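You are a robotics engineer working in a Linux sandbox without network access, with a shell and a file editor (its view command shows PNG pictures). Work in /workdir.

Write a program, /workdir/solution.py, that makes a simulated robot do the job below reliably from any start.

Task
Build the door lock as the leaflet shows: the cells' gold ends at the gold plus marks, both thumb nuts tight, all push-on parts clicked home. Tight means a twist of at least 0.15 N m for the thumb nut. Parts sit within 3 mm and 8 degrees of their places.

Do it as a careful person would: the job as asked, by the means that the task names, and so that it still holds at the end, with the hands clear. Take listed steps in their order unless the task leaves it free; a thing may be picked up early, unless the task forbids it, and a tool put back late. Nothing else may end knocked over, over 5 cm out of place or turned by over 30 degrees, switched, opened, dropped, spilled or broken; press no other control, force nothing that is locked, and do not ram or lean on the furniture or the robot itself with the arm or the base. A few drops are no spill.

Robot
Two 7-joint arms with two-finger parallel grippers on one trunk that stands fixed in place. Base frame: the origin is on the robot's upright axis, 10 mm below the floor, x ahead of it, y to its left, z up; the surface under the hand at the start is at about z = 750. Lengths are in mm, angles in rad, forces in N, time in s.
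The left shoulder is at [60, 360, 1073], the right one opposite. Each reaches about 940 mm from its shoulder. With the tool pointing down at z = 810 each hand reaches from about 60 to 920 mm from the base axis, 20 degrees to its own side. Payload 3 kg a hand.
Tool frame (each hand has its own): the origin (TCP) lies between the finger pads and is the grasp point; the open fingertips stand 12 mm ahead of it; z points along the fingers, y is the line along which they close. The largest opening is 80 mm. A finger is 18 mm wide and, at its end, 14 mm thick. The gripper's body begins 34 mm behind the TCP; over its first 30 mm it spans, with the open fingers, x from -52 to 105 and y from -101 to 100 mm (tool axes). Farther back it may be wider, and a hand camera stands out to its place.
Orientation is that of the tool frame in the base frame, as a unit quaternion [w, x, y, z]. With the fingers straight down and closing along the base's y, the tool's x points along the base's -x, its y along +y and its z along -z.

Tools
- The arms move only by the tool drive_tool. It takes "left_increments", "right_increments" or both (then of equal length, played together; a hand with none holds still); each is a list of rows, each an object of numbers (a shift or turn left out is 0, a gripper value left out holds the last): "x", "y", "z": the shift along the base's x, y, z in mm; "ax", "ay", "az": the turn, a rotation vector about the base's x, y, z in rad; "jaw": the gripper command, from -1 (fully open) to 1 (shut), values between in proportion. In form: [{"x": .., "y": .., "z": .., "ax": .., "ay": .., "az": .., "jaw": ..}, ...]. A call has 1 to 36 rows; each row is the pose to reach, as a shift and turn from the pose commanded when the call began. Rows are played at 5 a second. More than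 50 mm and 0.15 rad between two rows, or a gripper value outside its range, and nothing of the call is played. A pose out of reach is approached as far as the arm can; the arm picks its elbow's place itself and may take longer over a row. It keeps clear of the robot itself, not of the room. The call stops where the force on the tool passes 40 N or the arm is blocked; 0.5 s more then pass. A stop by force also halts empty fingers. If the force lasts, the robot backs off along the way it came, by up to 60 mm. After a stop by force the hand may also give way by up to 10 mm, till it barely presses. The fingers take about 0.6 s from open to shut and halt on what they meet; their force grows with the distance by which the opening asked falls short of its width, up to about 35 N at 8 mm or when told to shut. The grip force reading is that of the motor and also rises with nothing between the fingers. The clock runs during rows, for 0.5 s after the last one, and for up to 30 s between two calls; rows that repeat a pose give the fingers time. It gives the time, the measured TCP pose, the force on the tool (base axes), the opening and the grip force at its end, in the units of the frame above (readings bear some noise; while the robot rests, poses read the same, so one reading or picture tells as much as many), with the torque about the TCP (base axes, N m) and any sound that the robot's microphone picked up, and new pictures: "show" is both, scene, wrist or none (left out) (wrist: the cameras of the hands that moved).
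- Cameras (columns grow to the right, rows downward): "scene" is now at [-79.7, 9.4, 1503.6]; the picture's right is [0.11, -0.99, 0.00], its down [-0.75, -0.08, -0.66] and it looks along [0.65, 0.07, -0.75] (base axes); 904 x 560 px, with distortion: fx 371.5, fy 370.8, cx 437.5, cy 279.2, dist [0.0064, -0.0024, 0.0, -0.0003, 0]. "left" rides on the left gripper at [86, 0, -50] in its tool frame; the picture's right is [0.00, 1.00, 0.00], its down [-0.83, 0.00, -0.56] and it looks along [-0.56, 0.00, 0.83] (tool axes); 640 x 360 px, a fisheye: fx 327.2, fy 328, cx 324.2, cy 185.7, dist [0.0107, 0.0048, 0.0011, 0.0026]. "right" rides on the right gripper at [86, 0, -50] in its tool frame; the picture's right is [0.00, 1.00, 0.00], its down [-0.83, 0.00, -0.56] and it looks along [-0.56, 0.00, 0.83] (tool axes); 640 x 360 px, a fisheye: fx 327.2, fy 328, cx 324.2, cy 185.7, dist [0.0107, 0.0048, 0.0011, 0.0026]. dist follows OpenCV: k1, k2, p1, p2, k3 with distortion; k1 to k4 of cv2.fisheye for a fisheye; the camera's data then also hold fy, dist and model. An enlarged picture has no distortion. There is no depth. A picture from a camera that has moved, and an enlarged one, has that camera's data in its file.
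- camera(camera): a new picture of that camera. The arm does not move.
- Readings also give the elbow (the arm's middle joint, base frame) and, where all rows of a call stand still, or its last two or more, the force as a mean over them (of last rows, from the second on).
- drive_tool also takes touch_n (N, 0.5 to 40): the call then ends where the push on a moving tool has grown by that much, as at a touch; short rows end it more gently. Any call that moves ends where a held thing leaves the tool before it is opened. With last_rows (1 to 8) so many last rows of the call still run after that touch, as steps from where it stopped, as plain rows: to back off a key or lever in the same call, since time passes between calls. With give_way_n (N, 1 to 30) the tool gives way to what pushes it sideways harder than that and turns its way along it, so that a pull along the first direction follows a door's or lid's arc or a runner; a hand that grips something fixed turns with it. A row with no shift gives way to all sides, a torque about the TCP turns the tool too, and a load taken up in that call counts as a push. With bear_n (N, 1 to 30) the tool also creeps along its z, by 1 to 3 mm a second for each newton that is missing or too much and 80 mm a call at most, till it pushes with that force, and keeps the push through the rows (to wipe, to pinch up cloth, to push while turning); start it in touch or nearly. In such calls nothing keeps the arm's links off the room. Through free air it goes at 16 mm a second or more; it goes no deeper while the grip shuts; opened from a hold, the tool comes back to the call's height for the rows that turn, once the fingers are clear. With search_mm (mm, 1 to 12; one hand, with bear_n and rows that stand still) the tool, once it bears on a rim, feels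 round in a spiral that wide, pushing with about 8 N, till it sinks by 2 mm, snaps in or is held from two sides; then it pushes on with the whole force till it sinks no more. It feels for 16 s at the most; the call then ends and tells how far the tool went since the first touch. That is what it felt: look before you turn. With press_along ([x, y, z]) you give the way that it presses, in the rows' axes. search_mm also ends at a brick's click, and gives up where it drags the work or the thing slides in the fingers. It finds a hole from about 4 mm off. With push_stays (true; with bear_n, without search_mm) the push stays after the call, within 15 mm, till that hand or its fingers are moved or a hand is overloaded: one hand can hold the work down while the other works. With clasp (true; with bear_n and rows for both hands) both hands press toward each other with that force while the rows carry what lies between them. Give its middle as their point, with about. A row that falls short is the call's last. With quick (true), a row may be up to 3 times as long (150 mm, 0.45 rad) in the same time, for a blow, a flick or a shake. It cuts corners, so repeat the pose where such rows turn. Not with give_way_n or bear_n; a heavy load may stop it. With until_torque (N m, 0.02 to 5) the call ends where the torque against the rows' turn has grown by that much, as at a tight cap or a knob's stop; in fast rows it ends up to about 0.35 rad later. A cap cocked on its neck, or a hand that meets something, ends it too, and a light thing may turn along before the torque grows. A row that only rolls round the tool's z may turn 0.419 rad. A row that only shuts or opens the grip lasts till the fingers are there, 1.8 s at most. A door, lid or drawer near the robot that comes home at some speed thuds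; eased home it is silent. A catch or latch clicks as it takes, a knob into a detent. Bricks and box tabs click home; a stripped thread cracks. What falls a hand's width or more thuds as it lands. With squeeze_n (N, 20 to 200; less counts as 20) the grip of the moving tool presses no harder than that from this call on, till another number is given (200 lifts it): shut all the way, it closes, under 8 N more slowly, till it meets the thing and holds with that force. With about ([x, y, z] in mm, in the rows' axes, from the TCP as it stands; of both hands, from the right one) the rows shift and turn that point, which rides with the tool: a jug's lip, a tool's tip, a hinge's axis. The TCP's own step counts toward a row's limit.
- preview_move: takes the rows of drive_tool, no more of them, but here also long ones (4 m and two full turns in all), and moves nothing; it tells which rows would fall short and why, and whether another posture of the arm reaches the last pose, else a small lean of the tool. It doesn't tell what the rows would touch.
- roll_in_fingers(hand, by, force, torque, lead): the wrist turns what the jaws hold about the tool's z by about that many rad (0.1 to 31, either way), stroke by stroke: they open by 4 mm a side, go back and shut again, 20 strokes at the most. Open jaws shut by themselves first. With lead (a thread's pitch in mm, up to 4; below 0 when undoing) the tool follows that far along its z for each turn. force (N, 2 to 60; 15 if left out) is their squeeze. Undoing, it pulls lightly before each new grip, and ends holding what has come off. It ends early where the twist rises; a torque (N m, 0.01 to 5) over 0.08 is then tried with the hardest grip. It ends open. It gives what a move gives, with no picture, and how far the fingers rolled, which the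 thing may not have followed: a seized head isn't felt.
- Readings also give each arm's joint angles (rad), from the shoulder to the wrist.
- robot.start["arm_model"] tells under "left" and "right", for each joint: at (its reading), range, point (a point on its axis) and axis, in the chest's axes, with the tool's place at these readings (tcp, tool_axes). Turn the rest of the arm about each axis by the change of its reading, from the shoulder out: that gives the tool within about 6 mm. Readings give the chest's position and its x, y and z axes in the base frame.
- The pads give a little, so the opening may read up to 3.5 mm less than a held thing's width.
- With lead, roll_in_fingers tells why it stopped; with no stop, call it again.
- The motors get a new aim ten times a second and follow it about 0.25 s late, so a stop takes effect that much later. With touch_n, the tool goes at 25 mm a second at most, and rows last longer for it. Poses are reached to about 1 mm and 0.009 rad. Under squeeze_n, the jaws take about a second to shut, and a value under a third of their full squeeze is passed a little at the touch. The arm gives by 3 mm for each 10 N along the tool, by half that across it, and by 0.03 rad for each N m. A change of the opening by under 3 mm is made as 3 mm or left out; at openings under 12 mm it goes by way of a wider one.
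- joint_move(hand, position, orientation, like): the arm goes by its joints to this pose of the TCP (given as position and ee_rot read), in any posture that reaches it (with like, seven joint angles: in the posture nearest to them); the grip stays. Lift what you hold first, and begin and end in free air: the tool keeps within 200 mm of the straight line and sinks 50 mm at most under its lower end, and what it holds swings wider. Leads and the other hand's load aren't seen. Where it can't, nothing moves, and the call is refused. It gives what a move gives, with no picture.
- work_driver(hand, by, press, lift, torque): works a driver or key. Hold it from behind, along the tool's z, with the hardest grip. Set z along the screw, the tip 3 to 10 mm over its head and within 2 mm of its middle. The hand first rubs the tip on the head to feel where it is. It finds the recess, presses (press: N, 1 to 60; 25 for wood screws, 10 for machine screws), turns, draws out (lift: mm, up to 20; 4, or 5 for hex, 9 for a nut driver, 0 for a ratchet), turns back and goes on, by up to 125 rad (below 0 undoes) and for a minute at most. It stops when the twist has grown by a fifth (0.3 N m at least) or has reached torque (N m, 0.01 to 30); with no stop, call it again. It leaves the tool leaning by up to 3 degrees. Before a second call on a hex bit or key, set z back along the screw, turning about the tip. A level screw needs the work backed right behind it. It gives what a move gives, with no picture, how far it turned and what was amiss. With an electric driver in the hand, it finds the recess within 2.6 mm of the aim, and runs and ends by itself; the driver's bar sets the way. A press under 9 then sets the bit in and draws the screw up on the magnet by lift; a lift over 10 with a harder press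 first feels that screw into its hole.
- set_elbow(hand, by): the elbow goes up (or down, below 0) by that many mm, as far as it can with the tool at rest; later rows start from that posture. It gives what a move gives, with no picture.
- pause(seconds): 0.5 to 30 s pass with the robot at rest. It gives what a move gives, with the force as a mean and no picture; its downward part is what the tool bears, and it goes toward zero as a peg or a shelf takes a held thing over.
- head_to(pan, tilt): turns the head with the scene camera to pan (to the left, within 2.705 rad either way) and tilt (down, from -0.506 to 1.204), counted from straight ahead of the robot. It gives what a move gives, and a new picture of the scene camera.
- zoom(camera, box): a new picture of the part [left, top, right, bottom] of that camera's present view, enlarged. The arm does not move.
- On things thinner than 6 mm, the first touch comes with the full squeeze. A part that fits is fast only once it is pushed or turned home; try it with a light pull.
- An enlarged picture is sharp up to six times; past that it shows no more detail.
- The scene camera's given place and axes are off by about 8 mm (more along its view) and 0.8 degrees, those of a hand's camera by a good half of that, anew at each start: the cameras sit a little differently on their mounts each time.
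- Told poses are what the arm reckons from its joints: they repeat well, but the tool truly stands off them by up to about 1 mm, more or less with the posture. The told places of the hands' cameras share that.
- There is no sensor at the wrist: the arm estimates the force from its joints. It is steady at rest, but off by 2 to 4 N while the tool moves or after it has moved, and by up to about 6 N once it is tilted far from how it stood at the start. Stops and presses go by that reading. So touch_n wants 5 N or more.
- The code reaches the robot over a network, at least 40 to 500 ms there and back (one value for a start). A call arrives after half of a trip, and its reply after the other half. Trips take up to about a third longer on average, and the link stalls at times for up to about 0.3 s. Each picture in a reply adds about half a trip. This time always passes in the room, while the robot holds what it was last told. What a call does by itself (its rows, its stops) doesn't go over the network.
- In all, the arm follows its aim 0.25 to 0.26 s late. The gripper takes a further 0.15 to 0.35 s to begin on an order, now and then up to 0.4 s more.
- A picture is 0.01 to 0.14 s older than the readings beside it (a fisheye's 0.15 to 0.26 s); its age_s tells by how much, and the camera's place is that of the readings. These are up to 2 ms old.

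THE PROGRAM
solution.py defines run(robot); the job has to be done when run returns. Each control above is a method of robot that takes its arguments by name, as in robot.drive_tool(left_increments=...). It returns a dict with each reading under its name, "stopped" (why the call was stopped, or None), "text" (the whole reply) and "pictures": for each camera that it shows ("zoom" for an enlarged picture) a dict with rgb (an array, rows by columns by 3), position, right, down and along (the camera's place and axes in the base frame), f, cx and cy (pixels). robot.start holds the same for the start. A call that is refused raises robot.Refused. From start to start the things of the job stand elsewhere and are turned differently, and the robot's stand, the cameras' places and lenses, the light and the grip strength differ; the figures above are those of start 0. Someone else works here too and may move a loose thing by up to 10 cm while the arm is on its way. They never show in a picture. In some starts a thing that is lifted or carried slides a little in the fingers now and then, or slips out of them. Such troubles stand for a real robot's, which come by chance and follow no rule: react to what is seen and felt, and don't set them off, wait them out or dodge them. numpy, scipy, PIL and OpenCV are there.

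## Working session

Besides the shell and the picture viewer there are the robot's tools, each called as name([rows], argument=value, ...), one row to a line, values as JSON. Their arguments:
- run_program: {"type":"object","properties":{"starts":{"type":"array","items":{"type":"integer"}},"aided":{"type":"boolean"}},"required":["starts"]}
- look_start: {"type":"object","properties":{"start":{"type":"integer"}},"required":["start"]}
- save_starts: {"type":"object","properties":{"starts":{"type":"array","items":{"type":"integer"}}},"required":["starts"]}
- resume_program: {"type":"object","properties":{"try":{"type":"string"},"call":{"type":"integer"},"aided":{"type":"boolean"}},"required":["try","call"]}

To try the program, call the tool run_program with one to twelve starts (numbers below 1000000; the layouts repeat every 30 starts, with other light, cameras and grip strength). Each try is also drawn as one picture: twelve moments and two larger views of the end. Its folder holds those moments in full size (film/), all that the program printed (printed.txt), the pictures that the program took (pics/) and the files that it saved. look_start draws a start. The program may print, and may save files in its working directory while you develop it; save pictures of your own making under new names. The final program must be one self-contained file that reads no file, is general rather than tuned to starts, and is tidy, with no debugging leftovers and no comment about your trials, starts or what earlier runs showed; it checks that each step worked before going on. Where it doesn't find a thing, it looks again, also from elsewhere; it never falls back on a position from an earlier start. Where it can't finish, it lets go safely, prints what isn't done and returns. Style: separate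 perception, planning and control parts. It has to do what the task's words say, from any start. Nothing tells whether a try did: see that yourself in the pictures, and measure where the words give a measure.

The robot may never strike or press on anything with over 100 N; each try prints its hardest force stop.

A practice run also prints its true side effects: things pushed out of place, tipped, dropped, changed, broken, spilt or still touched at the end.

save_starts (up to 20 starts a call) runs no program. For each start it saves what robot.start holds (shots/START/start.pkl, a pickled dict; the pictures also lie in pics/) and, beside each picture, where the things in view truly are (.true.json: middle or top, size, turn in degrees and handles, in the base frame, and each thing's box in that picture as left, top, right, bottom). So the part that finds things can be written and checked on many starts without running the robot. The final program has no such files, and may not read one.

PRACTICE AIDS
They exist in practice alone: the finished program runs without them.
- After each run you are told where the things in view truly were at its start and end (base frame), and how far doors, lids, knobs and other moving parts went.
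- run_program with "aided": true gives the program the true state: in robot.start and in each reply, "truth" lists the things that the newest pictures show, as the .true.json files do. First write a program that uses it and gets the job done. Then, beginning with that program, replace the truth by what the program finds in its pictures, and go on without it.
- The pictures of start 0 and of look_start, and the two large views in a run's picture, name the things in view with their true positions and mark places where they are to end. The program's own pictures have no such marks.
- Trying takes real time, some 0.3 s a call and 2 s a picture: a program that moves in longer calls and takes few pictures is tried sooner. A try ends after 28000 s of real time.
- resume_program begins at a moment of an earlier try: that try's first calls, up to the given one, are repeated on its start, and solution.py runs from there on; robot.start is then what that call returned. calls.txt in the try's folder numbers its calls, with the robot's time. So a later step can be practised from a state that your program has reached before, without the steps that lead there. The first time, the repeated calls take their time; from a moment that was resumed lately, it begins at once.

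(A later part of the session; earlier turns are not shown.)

```bash
cd /workdir && cat src/d_view.py src/e_survey.py src/f_calib.py
```

```text
# =====================================================================================
# Perception
# =====================================================================================

@dataclass
class Camera:
    """How a camera truly sits on its mount, and how white looks to it."""
    mount_error: np.ndarray = field(default_factory=lambda: np.zeros(6))
    white: np.ndarray = field(default_factory=lambda: np.full(3, 230.0))


class View:
    """An enlarged picture, which has no distortion, its camera's pose, and the bodies known to block the sight."""

    def __init__(self, picture, camera, blockers=()):
        axes = np.array([picture["right"], picture["down"], picture["along"]], float).T
        self.told = pose(picture["position"], Rotation.from_matrix(axes).as_matrix())
        self.picture, self.camera, self.blockers = picture, camera, blockers
        self.pose = nudged(self.told, camera.mount_error)
        self.rgb = picture["rgb"]
        self.f = picture["f"]
        self.centre = np.array([picture["cx"], picture["cy"]])
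        self.size = np.array(self.rgb.shape[1::-1])

    @property
    def eye(self):
        return self.pose[:3, 3]

    @cached_property
    def smooth(self):
        return cv2.GaussianBlur(self.rgb.astype(np.float32), (0, 0), 1.0)

    def around(self, point, radius):
        """The part of the view within radius mm of the point."""
        middle, half = np.clip(self.project(point), 0, self.size), radius / self.pixel_size(point) + 8
        (left, top), (right, bottom) = np.clip([middle - half, middle + half], 0, self.size).astype(int)
        cx, cy = self.centre - (left, top)
        return View(dict(self.picture, rgb=self.rgb[top:bottom, left:right], cx=cx, cy=cy), self.camera, self.blockers)

    def behind(self, *bodies):
        return View(self.picture, self.camera, (*self.blockers, *bodies))

    def moved(self, shift):
        return View(dict(self.picture, position=self.told[:3, 3] + shift), self.camera, self.blockers)

    def project(self, points, camera=None):
        local = apply(inverse(self.pose if camera is None else camera), points)
        return local[..., :2] / np.maximum(local[..., 2:], 1.0) * self.f + self.centre

    def on_level(self, pixels, height, up=Z):
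        """The points at that height along up which show at the pixels."""
        pixels = (np.asarray(pixels, float) - self.centre) / self.f
        rays = np.concatenate([pixels, np.ones_like(pixels[..., :1])], axis=-1) @ self.pose[:3, :3].T
        return self.eye + rays * (height - self.eye @ up) / (rays @ up)[..., None]

    def pixel_size(self, points):
        return apply(inverse(self.pose), points)[..., 2] / self.f

    def contains(self, pixels, margin=3):
        return np.all((pixels > margin) & (pixels < self.size - 1 - margin), axis=-1)

    def colours(self, pixels):
        grid = np.atleast_2d(pixels).astype(np.float32)
        grid = grid[None] if grid.ndim == 2 else grid
        found = cv2.remap(self.smooth, grid[..., 0], grid[..., 1], cv2.INTER_LINEAR, borderMode=cv2.BORDER_REPLICATE)
        return found.reshape(*np.shape(pixels)[:-1], 3)

    def shows(self, body, own):
        """Which of these points of the body are in sight."""
        points = body.to_world(own)
        seen = self.contains(self.project(points))
        for blocker, margin in [(blocker, 1.0) for blocker in self.blockers] + [(body, -0.25)]:
            seen[seen] = ~blocker.hides(points[seen], self.eye, margin)
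        return seen

    def edges_of(self, body, most=2000):
        """The body's edge points in sight: their rows in the shape, own places, pixels and normals in the picture."""
        own, tangent, seen = body.shape.outline(body.to_own(self.eye))
        seen[seen] = self.shows(body, own[seen])
        rows = np.flatnonzero(seen)
        rows = rows[np.linspace(0, len(rows) - 1, min(most, len(rows))).round().astype(int)]
        own, tangent = own[rows], tangent[rows]
        pixels = self.project(body.to_world(own))
        along = unit(self.project(body.to_world(own + 0.1 * tangent)) - pixels)
        return rows, own, pixels, along[:, ::-1] * (1, -1)


@dataclass
class Matches:
    """Edge points of a body, each with the nearby edge that a view shows."""
    view: View
    rows: np.ndarray
    own: np.ndarray
    normals: np.ndarray
    found: np.ndarray
    weights: np.ndarray
    pixel_size: np.ndarray

    def misses(self, body, camera=None):
        """How far, in mm, each edge point lies off its edge."""
        pixels = self.view.project(body.to_world(self.own), camera)
        return np.sum((pixels - self.found) * self.normals, axis=1) * self.pixel_size


def match_edges(view, body, reach):
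    """Searches across each edge of the body, by about reach mm, for a step in colour."""
    rows, own, pixels, normals = view.edges_of(body)
    pixel_size = view.pixel_size(body.to_world(own))
    if len(rows) == 0:
        return Matches(view, rows, own, normals, pixels, np.zeros(0), pixel_size)
    spread = np.maximum(reach / pixel_size, 1.2)[:, None]
    half = int(min(2 * np.median(spread), 60)) + 3
    steps = np.arange(-half - 1, half + 2)
    track = pixels[:, None] + steps[None, :, None] * normals[:, None]
    along = (normals[:, ::-1] * (1, -1))[:, None]
    profile = sum(view.colours(track + k * along) for k in (-1.5, 0, 1.5)) / 3
    step = np.linalg.norm(profile[:, 2:] - profile[:, :-2], axis=2) / 2
    strength = step / (step + 3.0)
    peak = (step[:, 1:-1] > step[:, :-2]) & (step[:, 1:-1] >= step[:, 2:])
    merit = peak * strength[:, 1:-1] ** 2 * np.exp(-0.5 * (steps[2:-2] / spread) ** 2)
    each, best = np.arange(len(rows)), merit.argmax(axis=1)
    before, top, after = (step[each, best + k] for k in range(3))
    shift = steps[best + 2] + np.clip(0.5 * (after - before) / (2 * top - before - after + 1e-6), -0.5, 0.5)
    found = pixels + shift[:, None] * normals
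    weights = strength[each, best + 1] ** 2 * (merit[each, best] > 0.01) * view.contains(found)
    return Matches(view, rows, own, normals, found, weights, pixel_size)


EDGE_NOISE = 0.35      # mm; well above a single point's noise, since neighbours err alike


def robust_step(misses_at, weights, reach, values, spreads, centre=0.0):
    """One damped Gauss-Newton step on values, which are known beforehand to lie within spreads of centre."""
    spreads = np.asarray(spreads, float)
    misses = misses_at(values)
    slopes = np.array([(misses_at(values + 1e-3 * spread * direction) - misses) / 1e-3
                       for spread, direction in zip(spreads, np.eye(len(values)))]).T
    change = np.zeros(len(values))
    for _ in range(4):
        left = misses + slopes @ change
        weight = weights / (1 + (left / (0.5 * reach)) ** 2) ** 2 / EDGE_NOISE ** 2
        normal = slopes.T @ (slopes * weight[:, None]) + np.eye(len(values))
        change = -np.linalg.solve(normal, slopes.T @ (weight * misses) + (values - centre) / spreads)
    return values + change * spreads


def support(matches, body, tolerance=0.3):
    """The share of the body's edges in sight that the pictures bear out."""
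    count = sum(len(m.rows) for m in matches)
    near = [np.abs(m.misses(body)) < np.maximum(tolerance, 1.2 * m.pixel_size) for m in matches]
    return sum(np.sum((m.weights > 0.1) & close) for m, close in zip(matches, near)) / max(count, 20)


def edge_profiles(matches, steps):
    """How clearly an edge runs along each edge point at each step, in mm, across it."""
    across, along = matches.normals[:, None], matches.normals[:, None, ::-1] * (1, -1)
    track = matches.found[:, None] + (steps / matches.pixel_size[:, None])[..., None] * across
    rise, stray = (np.sum((matches.view.colours(track + way) - matches.view.colours(track - way)) ** 2, axis=2) / 4
                   for way in (across, along))
    whole = rise + stray + 1e-6
    level = 2.0 + 0.5 * gaussian_filter1d(np.sqrt(whole), 3, axis=1)
    return (rise / whole) ** 3 * whole / (whole + level ** 2)


def expected_edges(view, body, most):
    """Matches that take each edge to be just where the body has it."""
    rows, own, pixels, normals = view.edges_of(body, most)
    return Matches(view, rows, own, normals, pixels, np.ones(len(rows)), view.pixel_size(body.to_world(own)))


def clarity(view, body):
    """How clearly, on the whole, the view shows edges that run along those of the body."""
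    edges = expected_edges(view, body, 400)
    return edge_profiles(edges, np.linspace(-0.3, 0.3, 5)).max(axis=1).mean() if len(edges.rows) > 10 else 0.0


def best_basin(views, moved, change, spreads, scatter):
    """Climbs the edge profiles from many changes scattered round this one, and returns the best that it comes to."""
    matches = [m for m in (expected_edges(view, moved(change), 500 // len(views)) for view in views) if len(m.rows)]
    if not matches:
        return change
    slopes = np.array([np.concatenate([m.misses(moved(change + 1e-3 * step)) for m in matches]) / 1e-3
                       for step in np.diag(spreads)]).T
    doubt = max(scatter * norm(slopes) / np.sqrt(len(slopes)), 1.2)
    steps = np.linspace(-3.5, 3.5, 81) * doubt
    pitch, apart = steps[1] - steps[0], steps[:, None] - steps
    profiles = np.vstack([edge_profiles(m, steps) for m in matches])
    trials = scatter * np.random.default_rng(0).normal(size=(300, len(spreads))) * np.linspace(0, 1.5, 300)[:, None]

    def read(table):
        return table[np.arange(len(table)), np.clip(np.round(trials @ slopes.T / pitch).astype(int) + 40, 0, 80)]

    for blur in np.geomspace(0.8 * doubt, max(0.25, 1.3 * pitch), 12):
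        kernel = np.exp(-0.5 * (apart / blur) ** 2) * pitch / (2.5 * blur)
        strength = profiles @ kernel
        pull = profiles @ (kernel * apart) / (strength + 0.05)
        trust = 50 / (len(slopes) * blur ** 2)
        normal = 0.6 * trust * slopes.T @ slopes + np.eye(len(spreads))
        trials += np.linalg.solve(normal, (trust * read(pull) @ slopes - trials - change / spreads).T).T
    merit = 150 * read(strength).mean(axis=1) - 0.5 * np.sum((trials + change / spreads) ** 2, axis=1)
    return change + trials[merit.argmax()] * spreads


def fit_body(views, body, spreads, frame=None):
    """Moves the body onto its edges in the views. Returns the body and its support.

    It may shift and turn by about spreads, along and about the axes of frame. A seventh spread frees its size.
    """
    frame = pose(body.position) if frame is None else frame
    in_frame = inverse(frame) @ body.pose

    def moved(change):
        return Body(body.shape, nudged(frame, change) @ in_frame, body.scale * (1 + sum(change[6:])))

    spreads, change = np.array(spreads, float), np.zeros(len(spreads))
    for scatter in (1.0, 0.4):
        change = best_basin(views, moved, change, spreads, scatter)
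    for reach in (0.6, 0.4, 0.3, 0.3):
        matches = [match_edges(view, moved(change), reach) for view in views]
        change = robust_step(lambda c: np.concatenate([m.misses(moved(c)) for m in matches]),
                             np.concatenate([m.weights for m in matches]), reach, change, spreads)
    return moved(change), support(matches, moved(change))


class EdgeMap:
    """How clearly each place of a view lies on an edge of each direction, at a coarser pixel size."""
    DIRECTIONS = 8

    def __init__(self, view, shrink, reach):
        self.view, self.shrink = view, max(shrink, 1.0)
        self.reach = int(reach / self.shrink) + 1
        image = cv2.GaussianBlur(view.rgb.astype(np.float32), (0, 0), max(0.5 * self.shrink, 0.8))
        image = cv2.resize(image, None, fx=1 / self.shrink, fy=1 / self.shrink, interpolation=cv2.INTER_LINEAR)
        across, down = (cv2.Scharr(image, cv2.CV_32F, *order) / 32 for order in ((1, 0), (0, 1)))
        whole = np.sqrt(np.sum(across ** 2 + down ** 2, axis=2)) + 1e-6
        level = 3.0 + 0.6 * cv2.GaussianBlur(whole, (0, 0), 2.5)
        layers = []
        for angle in np.arange(self.DIRECTIONS) * np.pi / self.DIRECTIONS:
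            part = np.linalg.norm(across * np.cos(angle) + down * np.sin(angle), axis=2)
            layers.append(np.pad((part / whole) ** 8 * whole ** 2 / (whole ** 2 + level ** 2), (self.reach, self.reach + 2)))
        self.layers = np.array(layers, np.float32)

    def _cells(self, body, most):
        """The layer, column and row of each of the body's edge points in sight."""
        _, _, pixels, normals = self.view.edges_of(body, most)
        layers = np.round(np.arctan2(normals[:, 1], normals[:, 0]) / np.pi * self.DIRECTIONS) % self.DIRECTIONS
        return np.c_[layers, np.round((pixels + 0.5) / self.shrink - 0.5)].astype(int)

    def discount(self, body):
        """Lets the edges that this body accounts for count for little."""
        layer, u, v = (self._cells(body, 9000) + (0, self.reach, self.reach)).T
        for turned, right, down in product((-1, 0, 1), repeat=3):
            cells = (layer + turned) % self.DIRECTIONS, v + down, u + right
            self.layers[cells] = np.minimum(self.layers[cells], 0.15)

    def scores(self, body):
        """How well the body's edges are borne out at each shift within the reach."""
        cells, side = self._cells(body, 160), 2 * self.reach + 1
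        total = np.zeros((side, side), np.float32)
        for layer, u, v in cells:
            total += self.layers[layer, v:v + side, u:u + side]
        return total / max(len(cells), 20)

    def scan(self, body, up):
        """Slides the body, at right angles to up, as far as the reach. Returns the best score and the body there."""
        own, scores = self.view.edges_of(body)[1], self.scores(body)
        v, u = np.unravel_index(scores.argmax(), scores.shape)
        middle = body.to_world(own.mean(axis=0)) if len(own) else body.middle
        pixel = self.view.project(middle) + (np.array([u, v]) - self.reach) * self.shrink
        return scores[v, u], body.at(shifted(body.pose, self.view.on_level(pixel, middle @ up, up) - middle))


def search_level(view, bodies, radius, grain=0.7, up=Z):
    """Tries each body, slid on its level by up to radius mm. Returns (score, body) pairs, the best first."""
    pixel_size = view.pixel_size(bodies[0].middle)
    edge_map = EdgeMap(view, grain / pixel_size, radius / pixel_size)
    return sorted((edge_map.scan(body, up) for body in bodies), key=lambda found: -found[0])


# Ranges of hue (degrees), saturation and brightness.
COLOURS = {"red": ((-25, 18), (0.45, 1), (0.25, 2)), "gold": ((14, 65), (0.36, 1), (0.2, 2)),
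           "green": ((85, 178), (0.3, 1), (0.15, 2)), "blue": ((180, 250), (0.36, 1), (0.35, 2)),
           "black": ((-30, 330), (0, 0.45), (0, 0.42)), "grey": ((-30, 330), (0, 0.3), (0.25, 2)),
           "white": ((-30, 330), (0, 0.25), (0.5, 2)), "paper": ((-30, 330), (0, 0.25), (0.72, 2))}


def has_colour(rgb, names):
    """Which of the pixels, 0 to 1 with white at 1, have one of the named colours."""
    hsv = cv2.cvtColor(np.float32(rgb).reshape(1, -1, 3), cv2.COLOR_RGB2HSV).reshape(rgb.shape)
    hsv[..., 0] = (hsv[..., 0] + 30) % 360 - 30
    ranges = [np.transpose(COLOURS[name]) for name in names]
    return np.any([np.all((hsv >= low) & (hsv <= high), axis=-1) for low, high in ranges], axis=0)


def colours_on(view, body, places):
    """The colours of those of the body's places that are in sight, with white at 1."""
    colours = view.colours(view.project(body.to_world(places))) / view.camera.white
    return colours[view.shows(body, places)]


def colour_match(view, kind, body, unseen=0.0):
    """The share of the kind's patches that show their colour where the body is."""
    seen = {name: colours_on(view, body, places) for name, places in kind.patches.items()}
    return np.mean([np.mean(has_colour(colours, [name])) for name, colours in seen.items() if len(colours)] or unseen)


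@dataclass(eq=False)
class Part:
    """A thing of a known kind, and how well its edges and colours were borne out when it was seen."""
    kind: Kind
    body: Body
    support: float = 1.0
    colour: float = 1.0

    @property
    def merit(self):
        return self.support + 0.7 * self.colour


def spot(view, kind, guesses, radius, spreads=(3, 3, 1, 0.002, 0.002, 0.1)):
    """The best sighting of the kind, turned about the upright, within radius of one of the guessed bodies."""
    size, period = guesses[0].radius, kind.repeat if guesses[0].is_upright else HALF_TURN
    view = view.around(guesses[0].middle, 1.1 * size + radius)
    grain = max(0.8, size / 35)
    count = int(period * size / (4 * grain)) + 1
    yaws = period * wrap(np.arange(count) / count, 1)
    ranked = search_level(view, [guess.turned(turn(Z * yaw)) for guess in guesses for yaw in yaws], radius, grain)[:12]
    ranked.sort(key=lambda found: -found[0] - 0.3 * colour_match(view, kind, found[1]))
    fits = [fit_body([view], body, spreads) for _, body in ranked[:2]]
    return max((Part(kind, body, share, colour_match(view, kind, body)) for body, share in fits), key=lambda part: part.merit)


def stitch(pictures):
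    """Joins enlarged pictures of one camera into one picture."""
    focal = pictures[0]["f"]
    spans = [(np.array([(0, 0), p["rgb"].shape[1::-1]]) - (p["cx"], p["cy"])) * focal / p["f"] for p in pictures]
    low, high = np.min(spans, axis=(0, 1)), np.max(spans, axis=(0, 1))
    size = tuple(int(length) for length in high - low)
    rgb = np.zeros((size[1], size[0], 3), np.uint8)
    for picture, span in zip(pictures, spans):
        matrix = np.c_[np.eye(2) * focal / picture["f"], span[0] - low]
        cv2.warpAffine(picture["rgb"], matrix, size, rgb, borderMode=cv2.BORDER_TRANSPARENT)
    return dict(pictures[0], rgb=rgb, cx=-low[0], cy=-low[1])


def regions(mask, least=30):
    """The pixels of each connected region of the mask, the largest first."""
    _, labels, stats, _ = cv2.connectedComponentsWithStats(mask.astype(np.uint8), connectivity=4)
    found = [np.argwhere(labels[top:top + height, left:left + width] == label)[:, ::-1] + (left, top)
             for label, (left, top, width, height, area) in enumerate(stats) if label and area >= least]
    return sorted(found, key=len, reverse=True)


def hull_mask(pixels, shape):
    hull = cv2.convexHull(np.round(pixels).astype(np.int32))
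    return cv2.fillConvexPoly(np.zeros(shape, np.uint8), hull, 1).astype(bool)


LEAFLET_LEAN = 0.46


class Survey:
    """The table as the head's camera shows it: where it is bare, and what lies on it."""
    SHRINK = 2

    def __init__(self, view, level):
        self.view, self.level = view, level
        rgb = cv2.GaussianBlur(view.rgb, (0, 0), 1.2)[::self.SHRINK, ::self.SHRINK].astype(np.float32)
        brightness = rgb.min(axis=2)
        view.camera.white = np.median(rgb[brightness >= np.percentile(brightness, 97)], axis=0)
        self.rgb = rgb / view.camera.white
        contrast = self._contrast(rgb)
        bare = np.linalg.norm(contrast, axis=2) < 1
        self.shadow = (contrast[..., 0] < 0) & (np.linalg.norm(contrast * (0.25, 0.6, 0.6), axis=2) < 1)
        rim = cv2.convexHull(regions(cv2.erode(bare.astype(np.uint8), np.ones((7, 7))))[0])[:, 0]
        self.table, self.table_rim = hull_mask(rim, bare.shape), self._on_table(rim)
        self.unexplained = self.table & ~bare
        self.leaflet = self._leaflet()

    @staticmethod
    def _contrast(rgb):
        """How each pixel differs in brightness and tint from the table, whose tone changes slowly across the picture."""
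        red, green, blue = np.log(rgb + 12).transpose(2, 0, 1)
        tone = np.dstack([(red + green + blue) / 0.66, (blue - red) / 0.1, (2 * green - red - blue) / 0.1])
        height, width = red.shape
        usual = np.median(tone[height // 3:height * 3 // 4, width // 3:width * 2 // 3], axis=(0, 1))
        for limit in (1.5, 1.2, 1.0):
            bare = np.linalg.norm(tone - usual, axis=2) < limit
            sums = cv2.resize(np.dstack([tone * bare[..., None], bare]), None, fx=0.125, fy=0.125, interpolation=cv2.INTER_AREA)
            sums = cv2.resize(cv2.GaussianBlur(sums, (0, 0), 4), (width, height))
            usual = sums[..., :3] / (sums[..., 3:] + 1e-6)
        return tone - usual

    def _on_table(self, pixels, height=0.0):
        return self.view.on_level(np.asarray(pixels) * self.SHRINK, self.level + height)

    def _leaflet(self):
        """The leaflet with the room behind it, leaning back from its lower edge, as a list of no or one body."""
        papers = regions(self.unexplained & has_colour(self.rgb, ["paper"]), least=1500)
        if not papers:
            return []
        columns = np.unique(papers[0][:, 0])
        rim = np.array([(column, papers[0][papers[0][:, 0] == column, 1].max()) for column in columns])
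        half = len(rim) // 2
        slope = np.median((rim[-half:, 1] - rim[:half, 1]) / (rim[-half:, 0] - rim[:half, 0]))
        line = slope * columns + np.median(rim[:, 1] - slope * columns)
        ends = np.c_[columns, line + 3][np.abs(rim[:, 1] - line) < 2][[0, -1]]
        above = papers[0][papers[0][:, 1] < np.interp(papers[0][:, 0], columns, line)]
        self._explain(np.vstack([above, ends]))
        left, right = self._on_table(ends)
        wall = Shape().box(0, 150, -3, norm(left - right) + 3, 0, 340, show="").placed(pose(rotation=turn(Y * LEAFLET_LEAN)))
        return [Body(wall, flat_pose(*right, np.arctan2(right[0] - left[0], left[1] - right[1])))]

    def _explain(self, pixels):
        self.unexplained &= cv2.dilate(hull_mask(pixels, self.table.shape).astype(np.uint8), np.ones((5, 5))) == 0

    def _outline(self, body):
        return self.view.project(body.to_world(body.shape.outline(body.to_own(self.view.eye))[0])) / self.SHRINK

    def _sightings(self, kind, tilt, scales):
        """The best sighting of the kind, so tilted, in each region that has its colours and is large enough."""
        mask = np.zeros(self.table.shape, np.uint8)
        mask[self.unexplained] = has_colour(self.rgb[self.unexplained], kind.patches)
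        model = Body(kind.shape, pose(rotation=turn(Y * tilt)), np.mean(scales)).resting_on(0)
        spreads = (5, 5, 0.1, 0.002, 0.002, 0.1, 1e-4 + np.ptp(scales) / 3)
        for region in regions(cv2.morphologyEx(mask, cv2.MORPH_CLOSE, np.ones((3, 3)))):
            points = self._on_table(region, model.middle[2])
            guess = shifted(model.pose, (points.min(axis=0) + points.max(axis=0)) / 2 - model.middle)
            outline = np.float32(self._outline(model.at(guess)))
            colours = self.rgb[region[:, 1], region[:, 0]]
            if len(region) < 0.3 * cv2.contourArea(cv2.convexHull(outline)):
                continue
            if not all(has_colour(colours, [name]).any() for name in kind.patches):
                continue
            surplus = cv2.minEnclosingCircle(np.float32(region))[1] - cv2.minEnclosingCircle(outline)[1]
            radius = abs(surplus) * self.SHRINK * self.view.pixel_size(guess[:3, 3]) + 8
            yield spot(self.view, kind, [Body(kind.shape, guess, scale) for scale in scales], radius, spreads)

    def find(self, kinds, scales):
        """A part of each of the kinds that shows, upright or lying; a kind may be listed several times."""
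        wanted, found = list(kinds), []
        sightings = [part for kind in dict.fromkeys(kinds) for tilt in kind.postures for part in self._sightings(kind, tilt, scales)]
        for part in sorted(sightings, key=lambda part: -part.merit):
            outline = self._outline(part.body)
            free = np.mean(self.unexplained[hull_mask(outline, self.table.shape)])
            if part.kind in wanted and part.merit > 0.9 and free > 0.5:
                wanted.remove(part.kind)
                found.append(part)
                self._explain(outline)
        return found

    def clutter(self, height=14):
        """A box round each thing that is still unexplained."""
        boxes, mask = [], np.uint8(self.unexplained & ~self.shadow)
        for region in regions(cv2.morphologyEx(mask, cv2.MORPH_OPEN, np.ones((5, 5))), 60):
            (x, y), (length, width), angle = cv2.minAreaRect(np.float32(self._on_table(region, height / 3)[:, :2]))
            shape = Shape().box(-length / 2, length / 2, -width / 2, width / 2, 0, height, show="")
            boxes.append(Body(shape, flat_pose(x, y, self.level, np.radians(angle))))
        return boxes


def lock_on(view, body, radius):
    """The edge matches of a body whose place in the view is only roughly known, or None."""
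    middle = body.to_world(view.edges_of(body)[1].mean(axis=0))
    toward = view.eye - middle
    guesses = [body.at(shifted(body.pose, toward * share)) for share in np.arange(-0.1, 0.101, 0.02)]
    grain = norm(toward) / 120
    frame = pose(middle, view.pose[:3, :3])
    fits = [fit_body([view], guess, (grain, grain, 3 * grain, 0.01, 0.01, 0.012), frame)
            for _, guess in search_level(view, guesses, radius, grain, frame[:3, 2])[:3]]
    best, share = max(fits, key=lambda fit: fit[1])
    return match_edges(view, best, 0.3) if share > 0.55 else None


MOUNT_SPREADS = np.array((5, 5, 8, 0.008, 0.008, 0.008))
POSTURE_SPREADS = (0.4, 0.4, 0.4, 0.002, 0.002, 0.002)


def fit_mount(on_fingers, fingers, on_case, case):
    """How a hand's camera truly sits, from matches on its own fingers and on the case. Returns that and the case."""
    def case_at(values):
        return Body(case.shape, nudged(case.pose, values[6:12]), case.scale * (1 + values[12]))

    def misses_at(values):
        postures = values[13:].reshape(-1, 6)
        body = case_at(values)
        return np.concatenate([m.misses(fingers, nudged(m.view.told, values)) for m in on_fingers] +
                              [m.misses(body, nudged(nudged(m.view.told, values), posture))
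                               for m, posture in zip(on_case, postures)])

    spreads = np.r_[MOUNT_SPREADS, 30, 30, 15, 0.001, 0.001, 0.05, 0.03, POSTURE_SPREADS * len(on_case)]
    values = np.zeros(len(spreads))
    weights = np.concatenate([matches.weights for matches in on_fingers + on_case])
    for reach in (100, 30, 3, 1, 0.5, 0.5):
        values = robust_step(misses_at, weights, reach, values, spreads)
    return values[:6], case_at(values)


def fit_head_mount(view, seen, case):
    """How the head's camera truly sits, from where it saw the case and where that is known to be."""
    matches, values = match_edges(view, seen, 1.0), np.zeros(6)
    for reach in (100, 30, 3, 1, 1):
        values = robust_step(lambda error: matches.misses(case, nudged(view.told, error)),
                             0.1 * matches.weights, reach, values, 1.7 * MOUNT_SPREADS)
    return values


def grey_of(view, case):
    """The colour of the case's floor, by which one camera's white is carried over to another."""
    return np.median(colours_on(view, case, CASE.patches["grey"]), axis=0)


def plus_ends(views, case):
    """For each cell's row, whether its gold plus mark is toward the case's +y (1) or -y (-1)."""
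    def gold(x, end):
        places = np.add(grid(range(-6, 7), range(-5, 6), FLOOR), (x, CELL_MIDDLE + end * MARK_OFFSET, 0))
        return np.sum(has_colour(np.vstack([np.zeros(3), *(colours_on(view, case, places) for view in views)]), ["gold"]))

    return [1 if gold(x, 1) > gold(x, -1) else -1 for x in CELL_ROWS]


def foot_first(view, sensor):
    """The sensor, flipped if need be so that its foot is the chamfered end, whose shade changes at two sharp creases."""
    facing = unit(view.eye - sensor.middle) @ sensor.pose[:3, 2]
    if abs(facing) < 0.5:
        return sensor
    sensor = sensor.flipped() if facing > 0 else sensor
    x, y, _ = sensor.to_own(view.eye)
    outward = np.array([direction(np.arctan2(y, x) + angle) for angle in np.linspace(-0.9, 0.9, 37)])
    along = SENSOR_CHAMFER * np.arange(-22, 13)[:, None] / 10
    places = outward[:, None] * (SENSOR_RADIUS + along) + Z * (SENSOR_CHAMFER + along)
    shades = gaussian_filter1d(view.colours(view.project(sensor.to_world(places))), 2, axis=0)
    steps = np.linalg.norm(np.diff(shades, axis=1), axis=2)
    shares = np.convolve(np.mean(steps / (steps.sum(axis=1, keepdims=True) + 5), axis=0), np.ones(3), "same")
    creased = np.max(shares[6:-16] + shares[16:-6] - 2 * shares[11:-11])
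    return sensor if creased > 0.33 else sensor.flipped()
```

```bash
cd /workdir && cat src/f_search.py src/g_scene.py src/m_control.py
```

```text
def orientations(kind, step):
    """Rotations, about step apart, that cover all the ways in which a part of the kind can lie."""
    def round_about(angle, length):
        return stations(0, length + 1e-6, step)[:-1] * angle / (length + 1e-6)

    pitches, spins = stations(0, np.pi / 2, step), (0, HALF_TURN)
    if kind is not CELL:
        pitches, spins = np.r_[pitches, np.pi / 2 + pitches[1:]], round_about(kind.repeat, 0.6 if kind.teeth else kind.repeat)
    return [Rotation.from_euler("ZYZ", (yaw, pitch, spin)).as_matrix()
            for pitch in pitches for yaw in round_about(FULL_TURN, FULL_TURN * np.sin(pitch)) for spin in spins]


def leading(scored, count, apart):
    """The bodies of the best (score, body) pairs, as far as they are apart from each other."""
    kept = []
    for _, body in sorted(scored, key=lambda pair: -pair[0]):
        if len(kept) < count and all(apart(body, other) for other in kept):
            kept.append(body)
    return kept


def fit_apart(views, body):
    """Fits the body to views from different postures of the arm, which disagree a little. Returns the views made to agree, and it."""
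    for shift, angle in ((1.0, 0.08), (0.4, 0.03)):
        frame = pose(body.middle)
        misses = np.array([fit_body([view], body, (shift,) * 3 + (angle / 3,) * 3, frame)[0].middle for view in views]) - body.middle
        views = [view.moved(misses.mean(axis=0) - miss) for view, miss in zip(views, misses)]
        body = body.at(shifted(body.pose, misses.mean(axis=0)))
        body, _ = fit_body(views, body, (0.3,) * 3 + (angle,) * 3, frame)
    return views, body


class Hunt:
    """The search, in views from several sides, for a part that may lie any way up among the known bodies."""
    RADIUS, HEIGHT = 50, 48

    def __init__(self, views, lost, known, level):
        self.views, self.kind, self.last, self.known, self.level = views, lost.kind, lost.body, known, level
        self.grain = max(1.0, lost.body.radius / 13)

    def _slider(self, middle, radius, heights, grain):
        """A function that tries the part, in a given rotation, at every place near middle, and gives the best score and body."""
        span = stations(-radius, radius, 0.8 * grain)
        places = np.array(list(product(middle[0] + span, middle[1] + span, stations(*heights, 1.2 * grain))))
        lookups, tint = [], 0
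        for view in self.views:
            shifts, pixel_size = view.project(places) - view.project(middle), view.pixel_size(middle)
            edge_map = EdgeMap(view, grain / pixel_size, np.abs(shifts).max())
            for body in self.known:
                edge_map.discount(body)
            lookups.append((edge_map, *(np.round(shifts / edge_map.shrink).astype(int) + edge_map.reach).T))
            coloured = np.float32(has_colour(view.smooth / view.camera.white, self.kind.patches))
            u, v = np.clip(view.project(places), 0, view.size - 1).astype(int).T
            tint += cv2.GaussianBlur(coloured, (0, 0), 0.25 * self.last.radius / pixel_size)[v, u]

        def slide(rotation):
            body = self.last.at(pose(rotation=rotation))
            body = body.at(shifted(body.pose, middle - body.middle))
            scores = 0.2 * tint + sum(edge_map.scores(body)[v, u] for edge_map, u, v in lookups)
            scores[places[:, 2] < middle[2] - body.bottom + self.level - 2 * grain] = 0
            return scores.max(), body.at(shifted(body.pose, places[scores.argmax()] - middle))

        return slide

    def _guesses(self, middle):
        """The likeliest few ways for the part to lie about there."""
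        def apart(body, other):
            return norm(offset(self.kind.alike(body, other.pose).pose, other.pose)[3:]) > 0.4

        doubt, random = 0.55 * self.last.radius, np.random.default_rng(0)
        slide = self._slider(middle, doubt, (middle[2] - doubt, middle[2] + doubt), self.grain)
        scored = [slide(rotation) for rotation in orientations(self.kind, 0.35)]
        for count, spread in ((20, 0.12), (10, 0.06)):
            jolts = [np.eye(3), *turn(random.normal(0, spread, (20, 3)))]
            scored = [slide(jolt @ body.pose[:3, :3]) for body in leading(scored, count, apart) for jolt in jolts]
        return leading(scored, 5, apart)

    def _examine(self, guess):
        """Fits the guess. Returns how much speaks for it, and the part."""
        views = [view.behind(*self.known) for view in self.views]
        views, body = fit_apart(views, fit_body(views, guess, (self.grain,) * 3 + (0.08,) * 3, pose(guess.middle))[0])
        share = support([match_edges(view, body, 0.3) for view in views], body)
        quality = (share + np.mean([clarity(view, body) for view in views])) / 2
        inside = body.middle + 0.7 * (body.skin[::9] - body.middle)
        tinted = np.mean([has_colour(view.colours(view.project(inside)) / view.camera.white, self.kind.patches) for view in views])
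        colour = (tinted + np.mean([colour_match(view, self.kind, body, unseen=tinted) for view in views])) / 2
        in_sight = np.mean([len(view.edges_of(body)[0]) for view in views]) / len(body.shape.edges)
        overlap = -min(body.bottom - self.level + 1, -1.5, *(other.distance(body.skin[::3]) for other in self.known)) - 1.5
        evidence = 2 * in_sight * (quality - 0.45) + 0.5 * colour - 0.05 * overlap
        return evidence, Part(self.kind, self.kind.alike(body, self.last.pose), quality - 0.05 * overlap, colour)

    def near(self, point):
        """The likeliest sighting of the part near the point."""
        slide = self._slider(point, self.RADIUS, (self.level, self.level + self.HEIGHT), 1.8 * self.grain)
        places = leading(map(slide, orientations(self.kind, 0.53)), 2, lambda a, b: norm(a.middle - b.middle) > 0.8 * a.radius)
        tried = [self._examine(guess) for place in places for guess in self._guesses(place.middle)]
        if self.kind is not CELL:
            best = max(tried, key=lambda pair: pair[0])[1].body
            tried += [self._examine(best.flipped(k * np.pi / 2)) for k in (1, 2, 3)]
        return max(tried, key=lambda pair: pair[0])[1]

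class Scene:
    """What is known of the table: the lock as far as it is built, the loose parts, and all else that stands there."""

    def __init__(self):
        self.level, self.scale = 750.0, None
        self.lock = None
        self.seats, self.filled = [], {}        # filled holds the yaw in the case of each seated part
        self.loose, self.clutter, self.leaflet = [], [], []
        self.held = None
        self.stray = None                       # a part that may have fallen, as it was last seen
        self.table_rim = np.array(grid((300, 900), (-600, 600), self.level))

    def lock_kind(self):
        """The case together with the parts in it."""
        members, patches = [], {}
        placed = [(seat.kind, flat_pose(*seat.place[:3], yaw)) for seat, yaw in self.filled.items()]
        for kind, frame in [(CASE, np.eye(4))] + placed:
            members.append(kind.shape.placed(frame))
            for name in CASE.patches:
                patches.setdefault(name, []).extend(apply(frame, np.reshape(kind.patches.get(name, []), (-1, 3))))
        return replace(CASE, shape=Group(members), patches=patches)

    def _remodel(self):
        self.lock.kind = self.lock_kind()
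        self.lock.body = replace(self.lock.body, shape=self.lock.kind.shape)

    def fill(self, seat, part, yaw):
        self.filled[seat], self.stray = yaw, None
        self.loose.remove(part)
        self._remodel()

    def empty(self, seat):
        """Counts the seat's part as a stray one. If it should have clicked, it may be upside down."""
        body = self.seated(seat)
        self.stray = Part(seat.kind, body.flipped() if seat.fit == SNAP else body)
        del self.filled[seat]
        self._remodel()

    def adopt(self, seat):
        """Counts the stray part as seated if it lies in the seat."""
        miss = offset(seat.pose_in(self.lock.body), self.stray.body.pose)
        askew = wrap(miss[5], seat.kind.symmetry) if seat.kind.symmetry else 0.0
        high = miss[2] > (2 if seat.fit == LOOSE else seat.entry)
        if self.stray.body.is_upright and norm(miss[:2]) < 2 and abs(askew) < 0.06 and not high:
            self.fill(seat, self.stray, offset(self.lock.body.pose, self.stray.body.pose)[5] - askew)

    def follow_lock(self, view, point):
        """Notes where exactly the lock is, by a view of it round the point. Returns whether it showed."""
        frame, lock = pose(point), self.lock.body
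        lock = lock.at(flat_pose(*lock.position[:2], self.level, yaw_of(lock.pose)))
        guesses = [lock.at(nudged(frame, np.r_[0, 0, 0, Z * yaw]) @ inverse(frame) @ lock.pose) for yaw in np.arange(-5, 6) * 0.02]
        fits = [fit_body([view], guess, (1.5, 1.5, 0.7, 0.003, 0.003, 0.015), frame)
                for guess in (lock, search_level(view, guesses, 10)[0][1])]
        body, share = fits[1] if fits[1][1] > fits[0][1] + 0.01 else fits[0]
        if share > 0.5:
            lock = body.at(flat_pose(*body.position, yaw_of(body.pose)))
            self.lock.body = lock.at(shifted(lock.pose, point - lock.to_world(body.to_own(point))))
        return share > 0.5

    def seated(self, seat):
        """The body of the part that fills the seat."""
        lock = self.lock.body
        place = flat_pose(*np.multiply(seat.place[:3], lock.scale), self.filled[seat])
        return Body(seat.kind.shape, lock.pose @ place, lock.scale)

    def neighbours(self, seat):
        """The bodies of the lock other than the seat's own part."""
        return [replace(self.lock.body, shape=CASE.shape)] + [self.seated(other) for other in self.filled if other is not seat]

    def take_in(self, view):
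        """Finds everything anew in a view of the whole table."""
        survey = Survey(view, self.level)
        scales = [self.scale] if self.scale else (0.92, 0.96, 1, 1.04, 1.08)
        locks = survey.find([self.lock_kind()], scales)
        wanted = [seat.kind for seat in self.seats if seat not in self.filled]
        covers = [kind for kind in wanted if kind in (GEAR_COVER, CELL_COVER)]
        self.loose = survey.find(covers, scales) + survey.find([kind for kind in wanted if kind not in covers], scales)
        self.clutter, self.leaflet, self.table_rim = survey.clutter(), survey.leaflet, survey.table_rim
        self.lock = locks[0] if locks else self.lock

    def parts_for(self, seat):
        """The parts that can fill the seat. A stray one has to be dealt with before all others."""
        parts = [part for part in self.loose if part.kind is seat.kind]
        return [self.stray] if self.stray else sorted(parts, key=lambda part: -part.merit)

    def doubles(self):
        """The loose parts of which one may be the stray one: those of its kind, unless one of these is missing."""
        parts = [part for part in self.loose if part.kind is self.stray.kind]
        return parts if len(parts) == sum(seat.kind is self.stray.kind for seat in self.seats if seat not in self.filled) else []

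    def hideouts(self):
        """The places to look for the stray part, the likeliest first."""
        last = self.stray.body.middle
        on_table = [part.body.middle for part in self.doubles()] or [body.middle for body in self.clutter]
        in_lock = self.lock.body.to_world(grid((-70, 0, 70), (-28, 28), 0))
        places = []
        for place in sorted([*on_table, *in_lock, last], key=lambda point: norm(point - last)):
            if all(norm((place - other)[:2]) > 25 for other in places):
                places.append(np.r_[place[:2], self.level + 15])
        return places

    def found(self, part):
        """Notes where the stray part is."""
        if self.doubles():
            self.loose.remove(min(self.doubles(), key=lambda double: norm(double.body.middle - part.body.middle)))
        if part.body.is_upright:
            part.body = part.body.levelled()
        self.loose.append(part)
        self.stray = part

    def bodies(self, but=None):
        """What stands on the table."""
        return [part.body for part in [self.lock] + self.loose if part not in (None, but, self.held)] + self.clutter + self.leaflet

    def around(self, part):
        """The bodies that a hand at the part has to mind; what the part rests on is below the fingers."""
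        outline = part.body.skin[::5]
        return [body for body in self.bodies() if body not in self.clutter or body.distance(outline) > 5]


# =====================================================================================
# Control
# =====================================================================================

class Setback(Exception):
    """A step did not go as planned; the job looks again and takes it up anew."""


class Rig:
    """The robot, with its latest readings and a count of the snaps that it has heard."""

    def __init__(self, robot):
        self.robot, self.reading, self.snaps = robot, robot.start, 0

    def move(self, control, **arguments):
        try:
            self.reading = getattr(self.robot, control)(**arguments)
        except self.robot.Refused as refusal:
            raise Setback(f"a move was refused: {refusal}")
        sounds = [line for line in self.reading["text"].splitlines() if line.startswith("heard")]
        self.snaps += any("snap" in line or "click" in line for line in sounds)
        return self.reading

    def zoom(self, camera, box):
        return self.robot.zoom(camera=camera, box=[float(edge) for edge in box])["pictures"]["zoom"]


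class Head:
    def __init__(self, rig):
        self.rig, self.camera = rig, Camera()

    def look(self, pan, tilt):
        """A view of the whole table, joined from enlarged pictures."""
        lens = self.rig.move("head_to", pan=pan, tilt=tilt)["pictures"]["scene"]
        columns = np.linspace(*np.clip(lens["cx"] + lens["f"] * np.array((-0.94, 0.94)), 3, lens["rgb"].shape[1] - 3), 5)
        rows = lens["cy"] + lens["f"] * np.linspace(-0.27, 0.33, 3)
        boxes = [(left - 3, top - 2, right + 3, bottom + 2)
                 for left, right in zip(columns, columns[1:]) for top, bottom in zip(rows, rows[1:])]
        return View(stitch([self.rig.zoom("scene", box) for box in boxes]), self.camera)


class Arm:
    """One arm with its gripper and its camera."""
    STIFFNESS = 2.7         # N for each mm by which the aim lies below what the tool presses on
    SIDE_GIVE = 0.15        # mm by which the arm gives to a side force of 1 N

    def __init__(self, rig, name):
        self.rig, self.name = rig, name
        side = 1 if name == "left" else -1
        self.reach, self.camera = Reach(side), Camera()
        self.rest, self.rest_joints = tool_pose((420, 500 * side, 1120), 0.0), None
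        self.aim = self.pose        # the pose last commanded, from which rows count
        self.is_shut = False
        self.lens = rig.reading["pictures"][name]
        self.mount = inverse(self.pose) @ View(self.lens, self.camera).told

    def read(self, name):
        return np.array(self.rig.reading[f"{self.name}_{name}"], float)

    @property
    def pose(self):
        return pose(self.read("position"), Rotation.from_quat(np.roll(self.read("ee_rot"), -1)).as_matrix())

    @property
    def width(self):
        return float(self.read("width"))

    @property
    def grips(self):
        return self.is_shut and self.width > 2.5

    @property
    def fingers(self):
        return Body(fingers_shape(self.width), self.pose)

    def _pixels(self, points, camera):
        local = apply(inverse(camera), points)
        angle = np.arctan2(np.linalg.norm(local[:, :2], axis=1), local[:, 2])
        return (self.lens["cx"], self.lens["cy"]) + self.lens["f"] * angle[:, None] * unit(local[:, :2])

    def sees(self, points, tool, blockers):
        """Which of the points the camera would show with the tool at that pose."""
        camera = nudged(tool @ self.mount, self.camera.mount_error)
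        pixels = self._pixels(points, camera)
        hidden = np.any([blocker.hides(points, camera[:3, 3], -0.25) for blocker in blockers], axis=0)
        return np.all((pixels > 0) & (pixels < self.lens["rgb"].shape[1::-1]), axis=1) & ~hidden

    def look(self, points, margin=10):
        """An enlarged view round the points."""
        pixels = self._pixels(points, nudged(self.pose @ self.mount, self.camera.mount_error))
        size = np.array(self.lens["rgb"].shape[1::-1])
        low, high = np.clip(pixels.min(axis=0), 0, size), np.clip(pixels.max(axis=0), 0, size)
        half = np.clip((high - low) / 2 + margin, 50, (230, size[1] / 2 - 1))
        middle = np.clip((low + high) / 2, half, size - half)
        return View(self.rig.zoom(self.name, np.r_[middle - half, middle + half]), self.camera, [self.fingers])

    def _drive(self, changes, opening=None, **guards):
        """Plays shifts and turns from the aim. Returns why the arm stopped short, or None."""
        jaw = {} if opening is None else {"jaw": float(np.clip(1 - opening / 40, -1, 1))}
        rows = [dict(zip(("x", "y", "z", "ax", "ay", "az"), change.tolist()), **jaw) for change in changes]
        stopped = self.rig.move("drive_tool", **{f"{self.name}_increments": rows}, **guards)["stopped"]
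        self.is_shut, last = self.is_shut if opening is None else opening == 0, changes[-1]
        self.aim = self.pose if stopped else pose(self.aim[:3, 3] + last[:3], turn(last[3:]) @ self.aim[:3, :3])
        return stopped

    def follow(self, poses, opening=None, **guards):
        for first in range(0, len(poses), 21):
            changes = [np.r_[target[:3, 3] - self.aim[:3, 3], turn_vector(target @ inverse(self.aim))]
                       for target in poses[first:first + 21]]
            if stopped := self._drive(changes, opening, **guards):
                return stopped

    def glide(self, *targets, opening=None, step=40.0, **guards):
        """Moves through free air by way of the targets, and checks the arrival."""
        for _ in range(3):
            poses = [tool for start, end in zip((self.aim, *targets), targets) for tool in self.reach.path(start, end, step)]
            if stopped := self.follow(poses + poses[-1:], opening, **guards):
                raise Setback(f"the {self.name} arm was stopped: {stopped}")
            miss = offset(self.aim, self.pose)
            if norm(miss[:3]) < 1.5 and norm(miss[3:]) < 0.02:
                return
            self.aim, targets = self.pose, targets[-1:]
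        raise Setback(f"the {self.name} arm fell short of its aim")

    def settle(self):
        """At rest, takes up the posture that the arm first had there, since the elbow wanders during work."""
        if self.rest_joints is None:
            self.rest_joints = self.read("joint angles")
        if np.abs(self.read("joint angles") - self.rest_joints).max() > 0.5:
            self.rig.move("joint_move", hand=self.name, position=self.rest[:3, 3].tolist(), like=self.rest_joints.tolist(),
                          orientation=np.roll(Rotation.from_matrix(self.rest[:3, :3]).as_quat(), 1).tolist())
            self.aim = self.pose

    def rise(self, height, step=20.0):
        self.glide(shifted(self.aim, Z * height), step=step)

    def open(self, opening):
        self._drive([np.zeros(6)], opening)

    def shut(self):
        self.open(0)
        return self.width

    def lower(self, depth):
        """Goes down slowly till it touches something. Returns whether it did."""
        return bool(self.follow([shifted(self.aim, -Z * step) for step in np.arange(1, depth + 1)], touch_n=7))

    def press(self, force):
        """Presses down harder by steps, giving way to the side, till the force is reached or something snaps; then lets up."""
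        at_rest, snaps = self.read("ft_force"), self.rig.snaps
        for _ in range(9):
            push = self.read("ft_force") - at_rest
            if self.rig.snaps > snaps or push[2] > force - 1.5:
                break
            step = np.r_[self.SIDE_GIVE * push[:2], -min(3, (force - push[2]) / self.STIFFNESS)]
            if self.follow([shifted(self.aim, step)]):
                break
        self.follow([self.pose])

    def roll(self, angle, rise=0.0):
        """Turns the hand about the upright through the TCP."""
        shares = np.linspace(0, 1, int(abs(angle) / 0.39) + 2)[1:]
        if stopped := self._drive([np.r_[Z * rise, Z * angle] * share for share in shares]):
            raise Setback(f"the {self.name} arm was stopped: {stopped}")

    def twist(self, torque):
        """Turns what is between the fingers clockwise and lets go. Returns whether it withstood the torque."""
        reply = self.rig.move("roll_in_fingers", hand=self.name, by=4.0, torque=torque, lead=PITCH)
        self.aim = self.pose
        return "torque asked for" in (reply["stopped"] or "")
```

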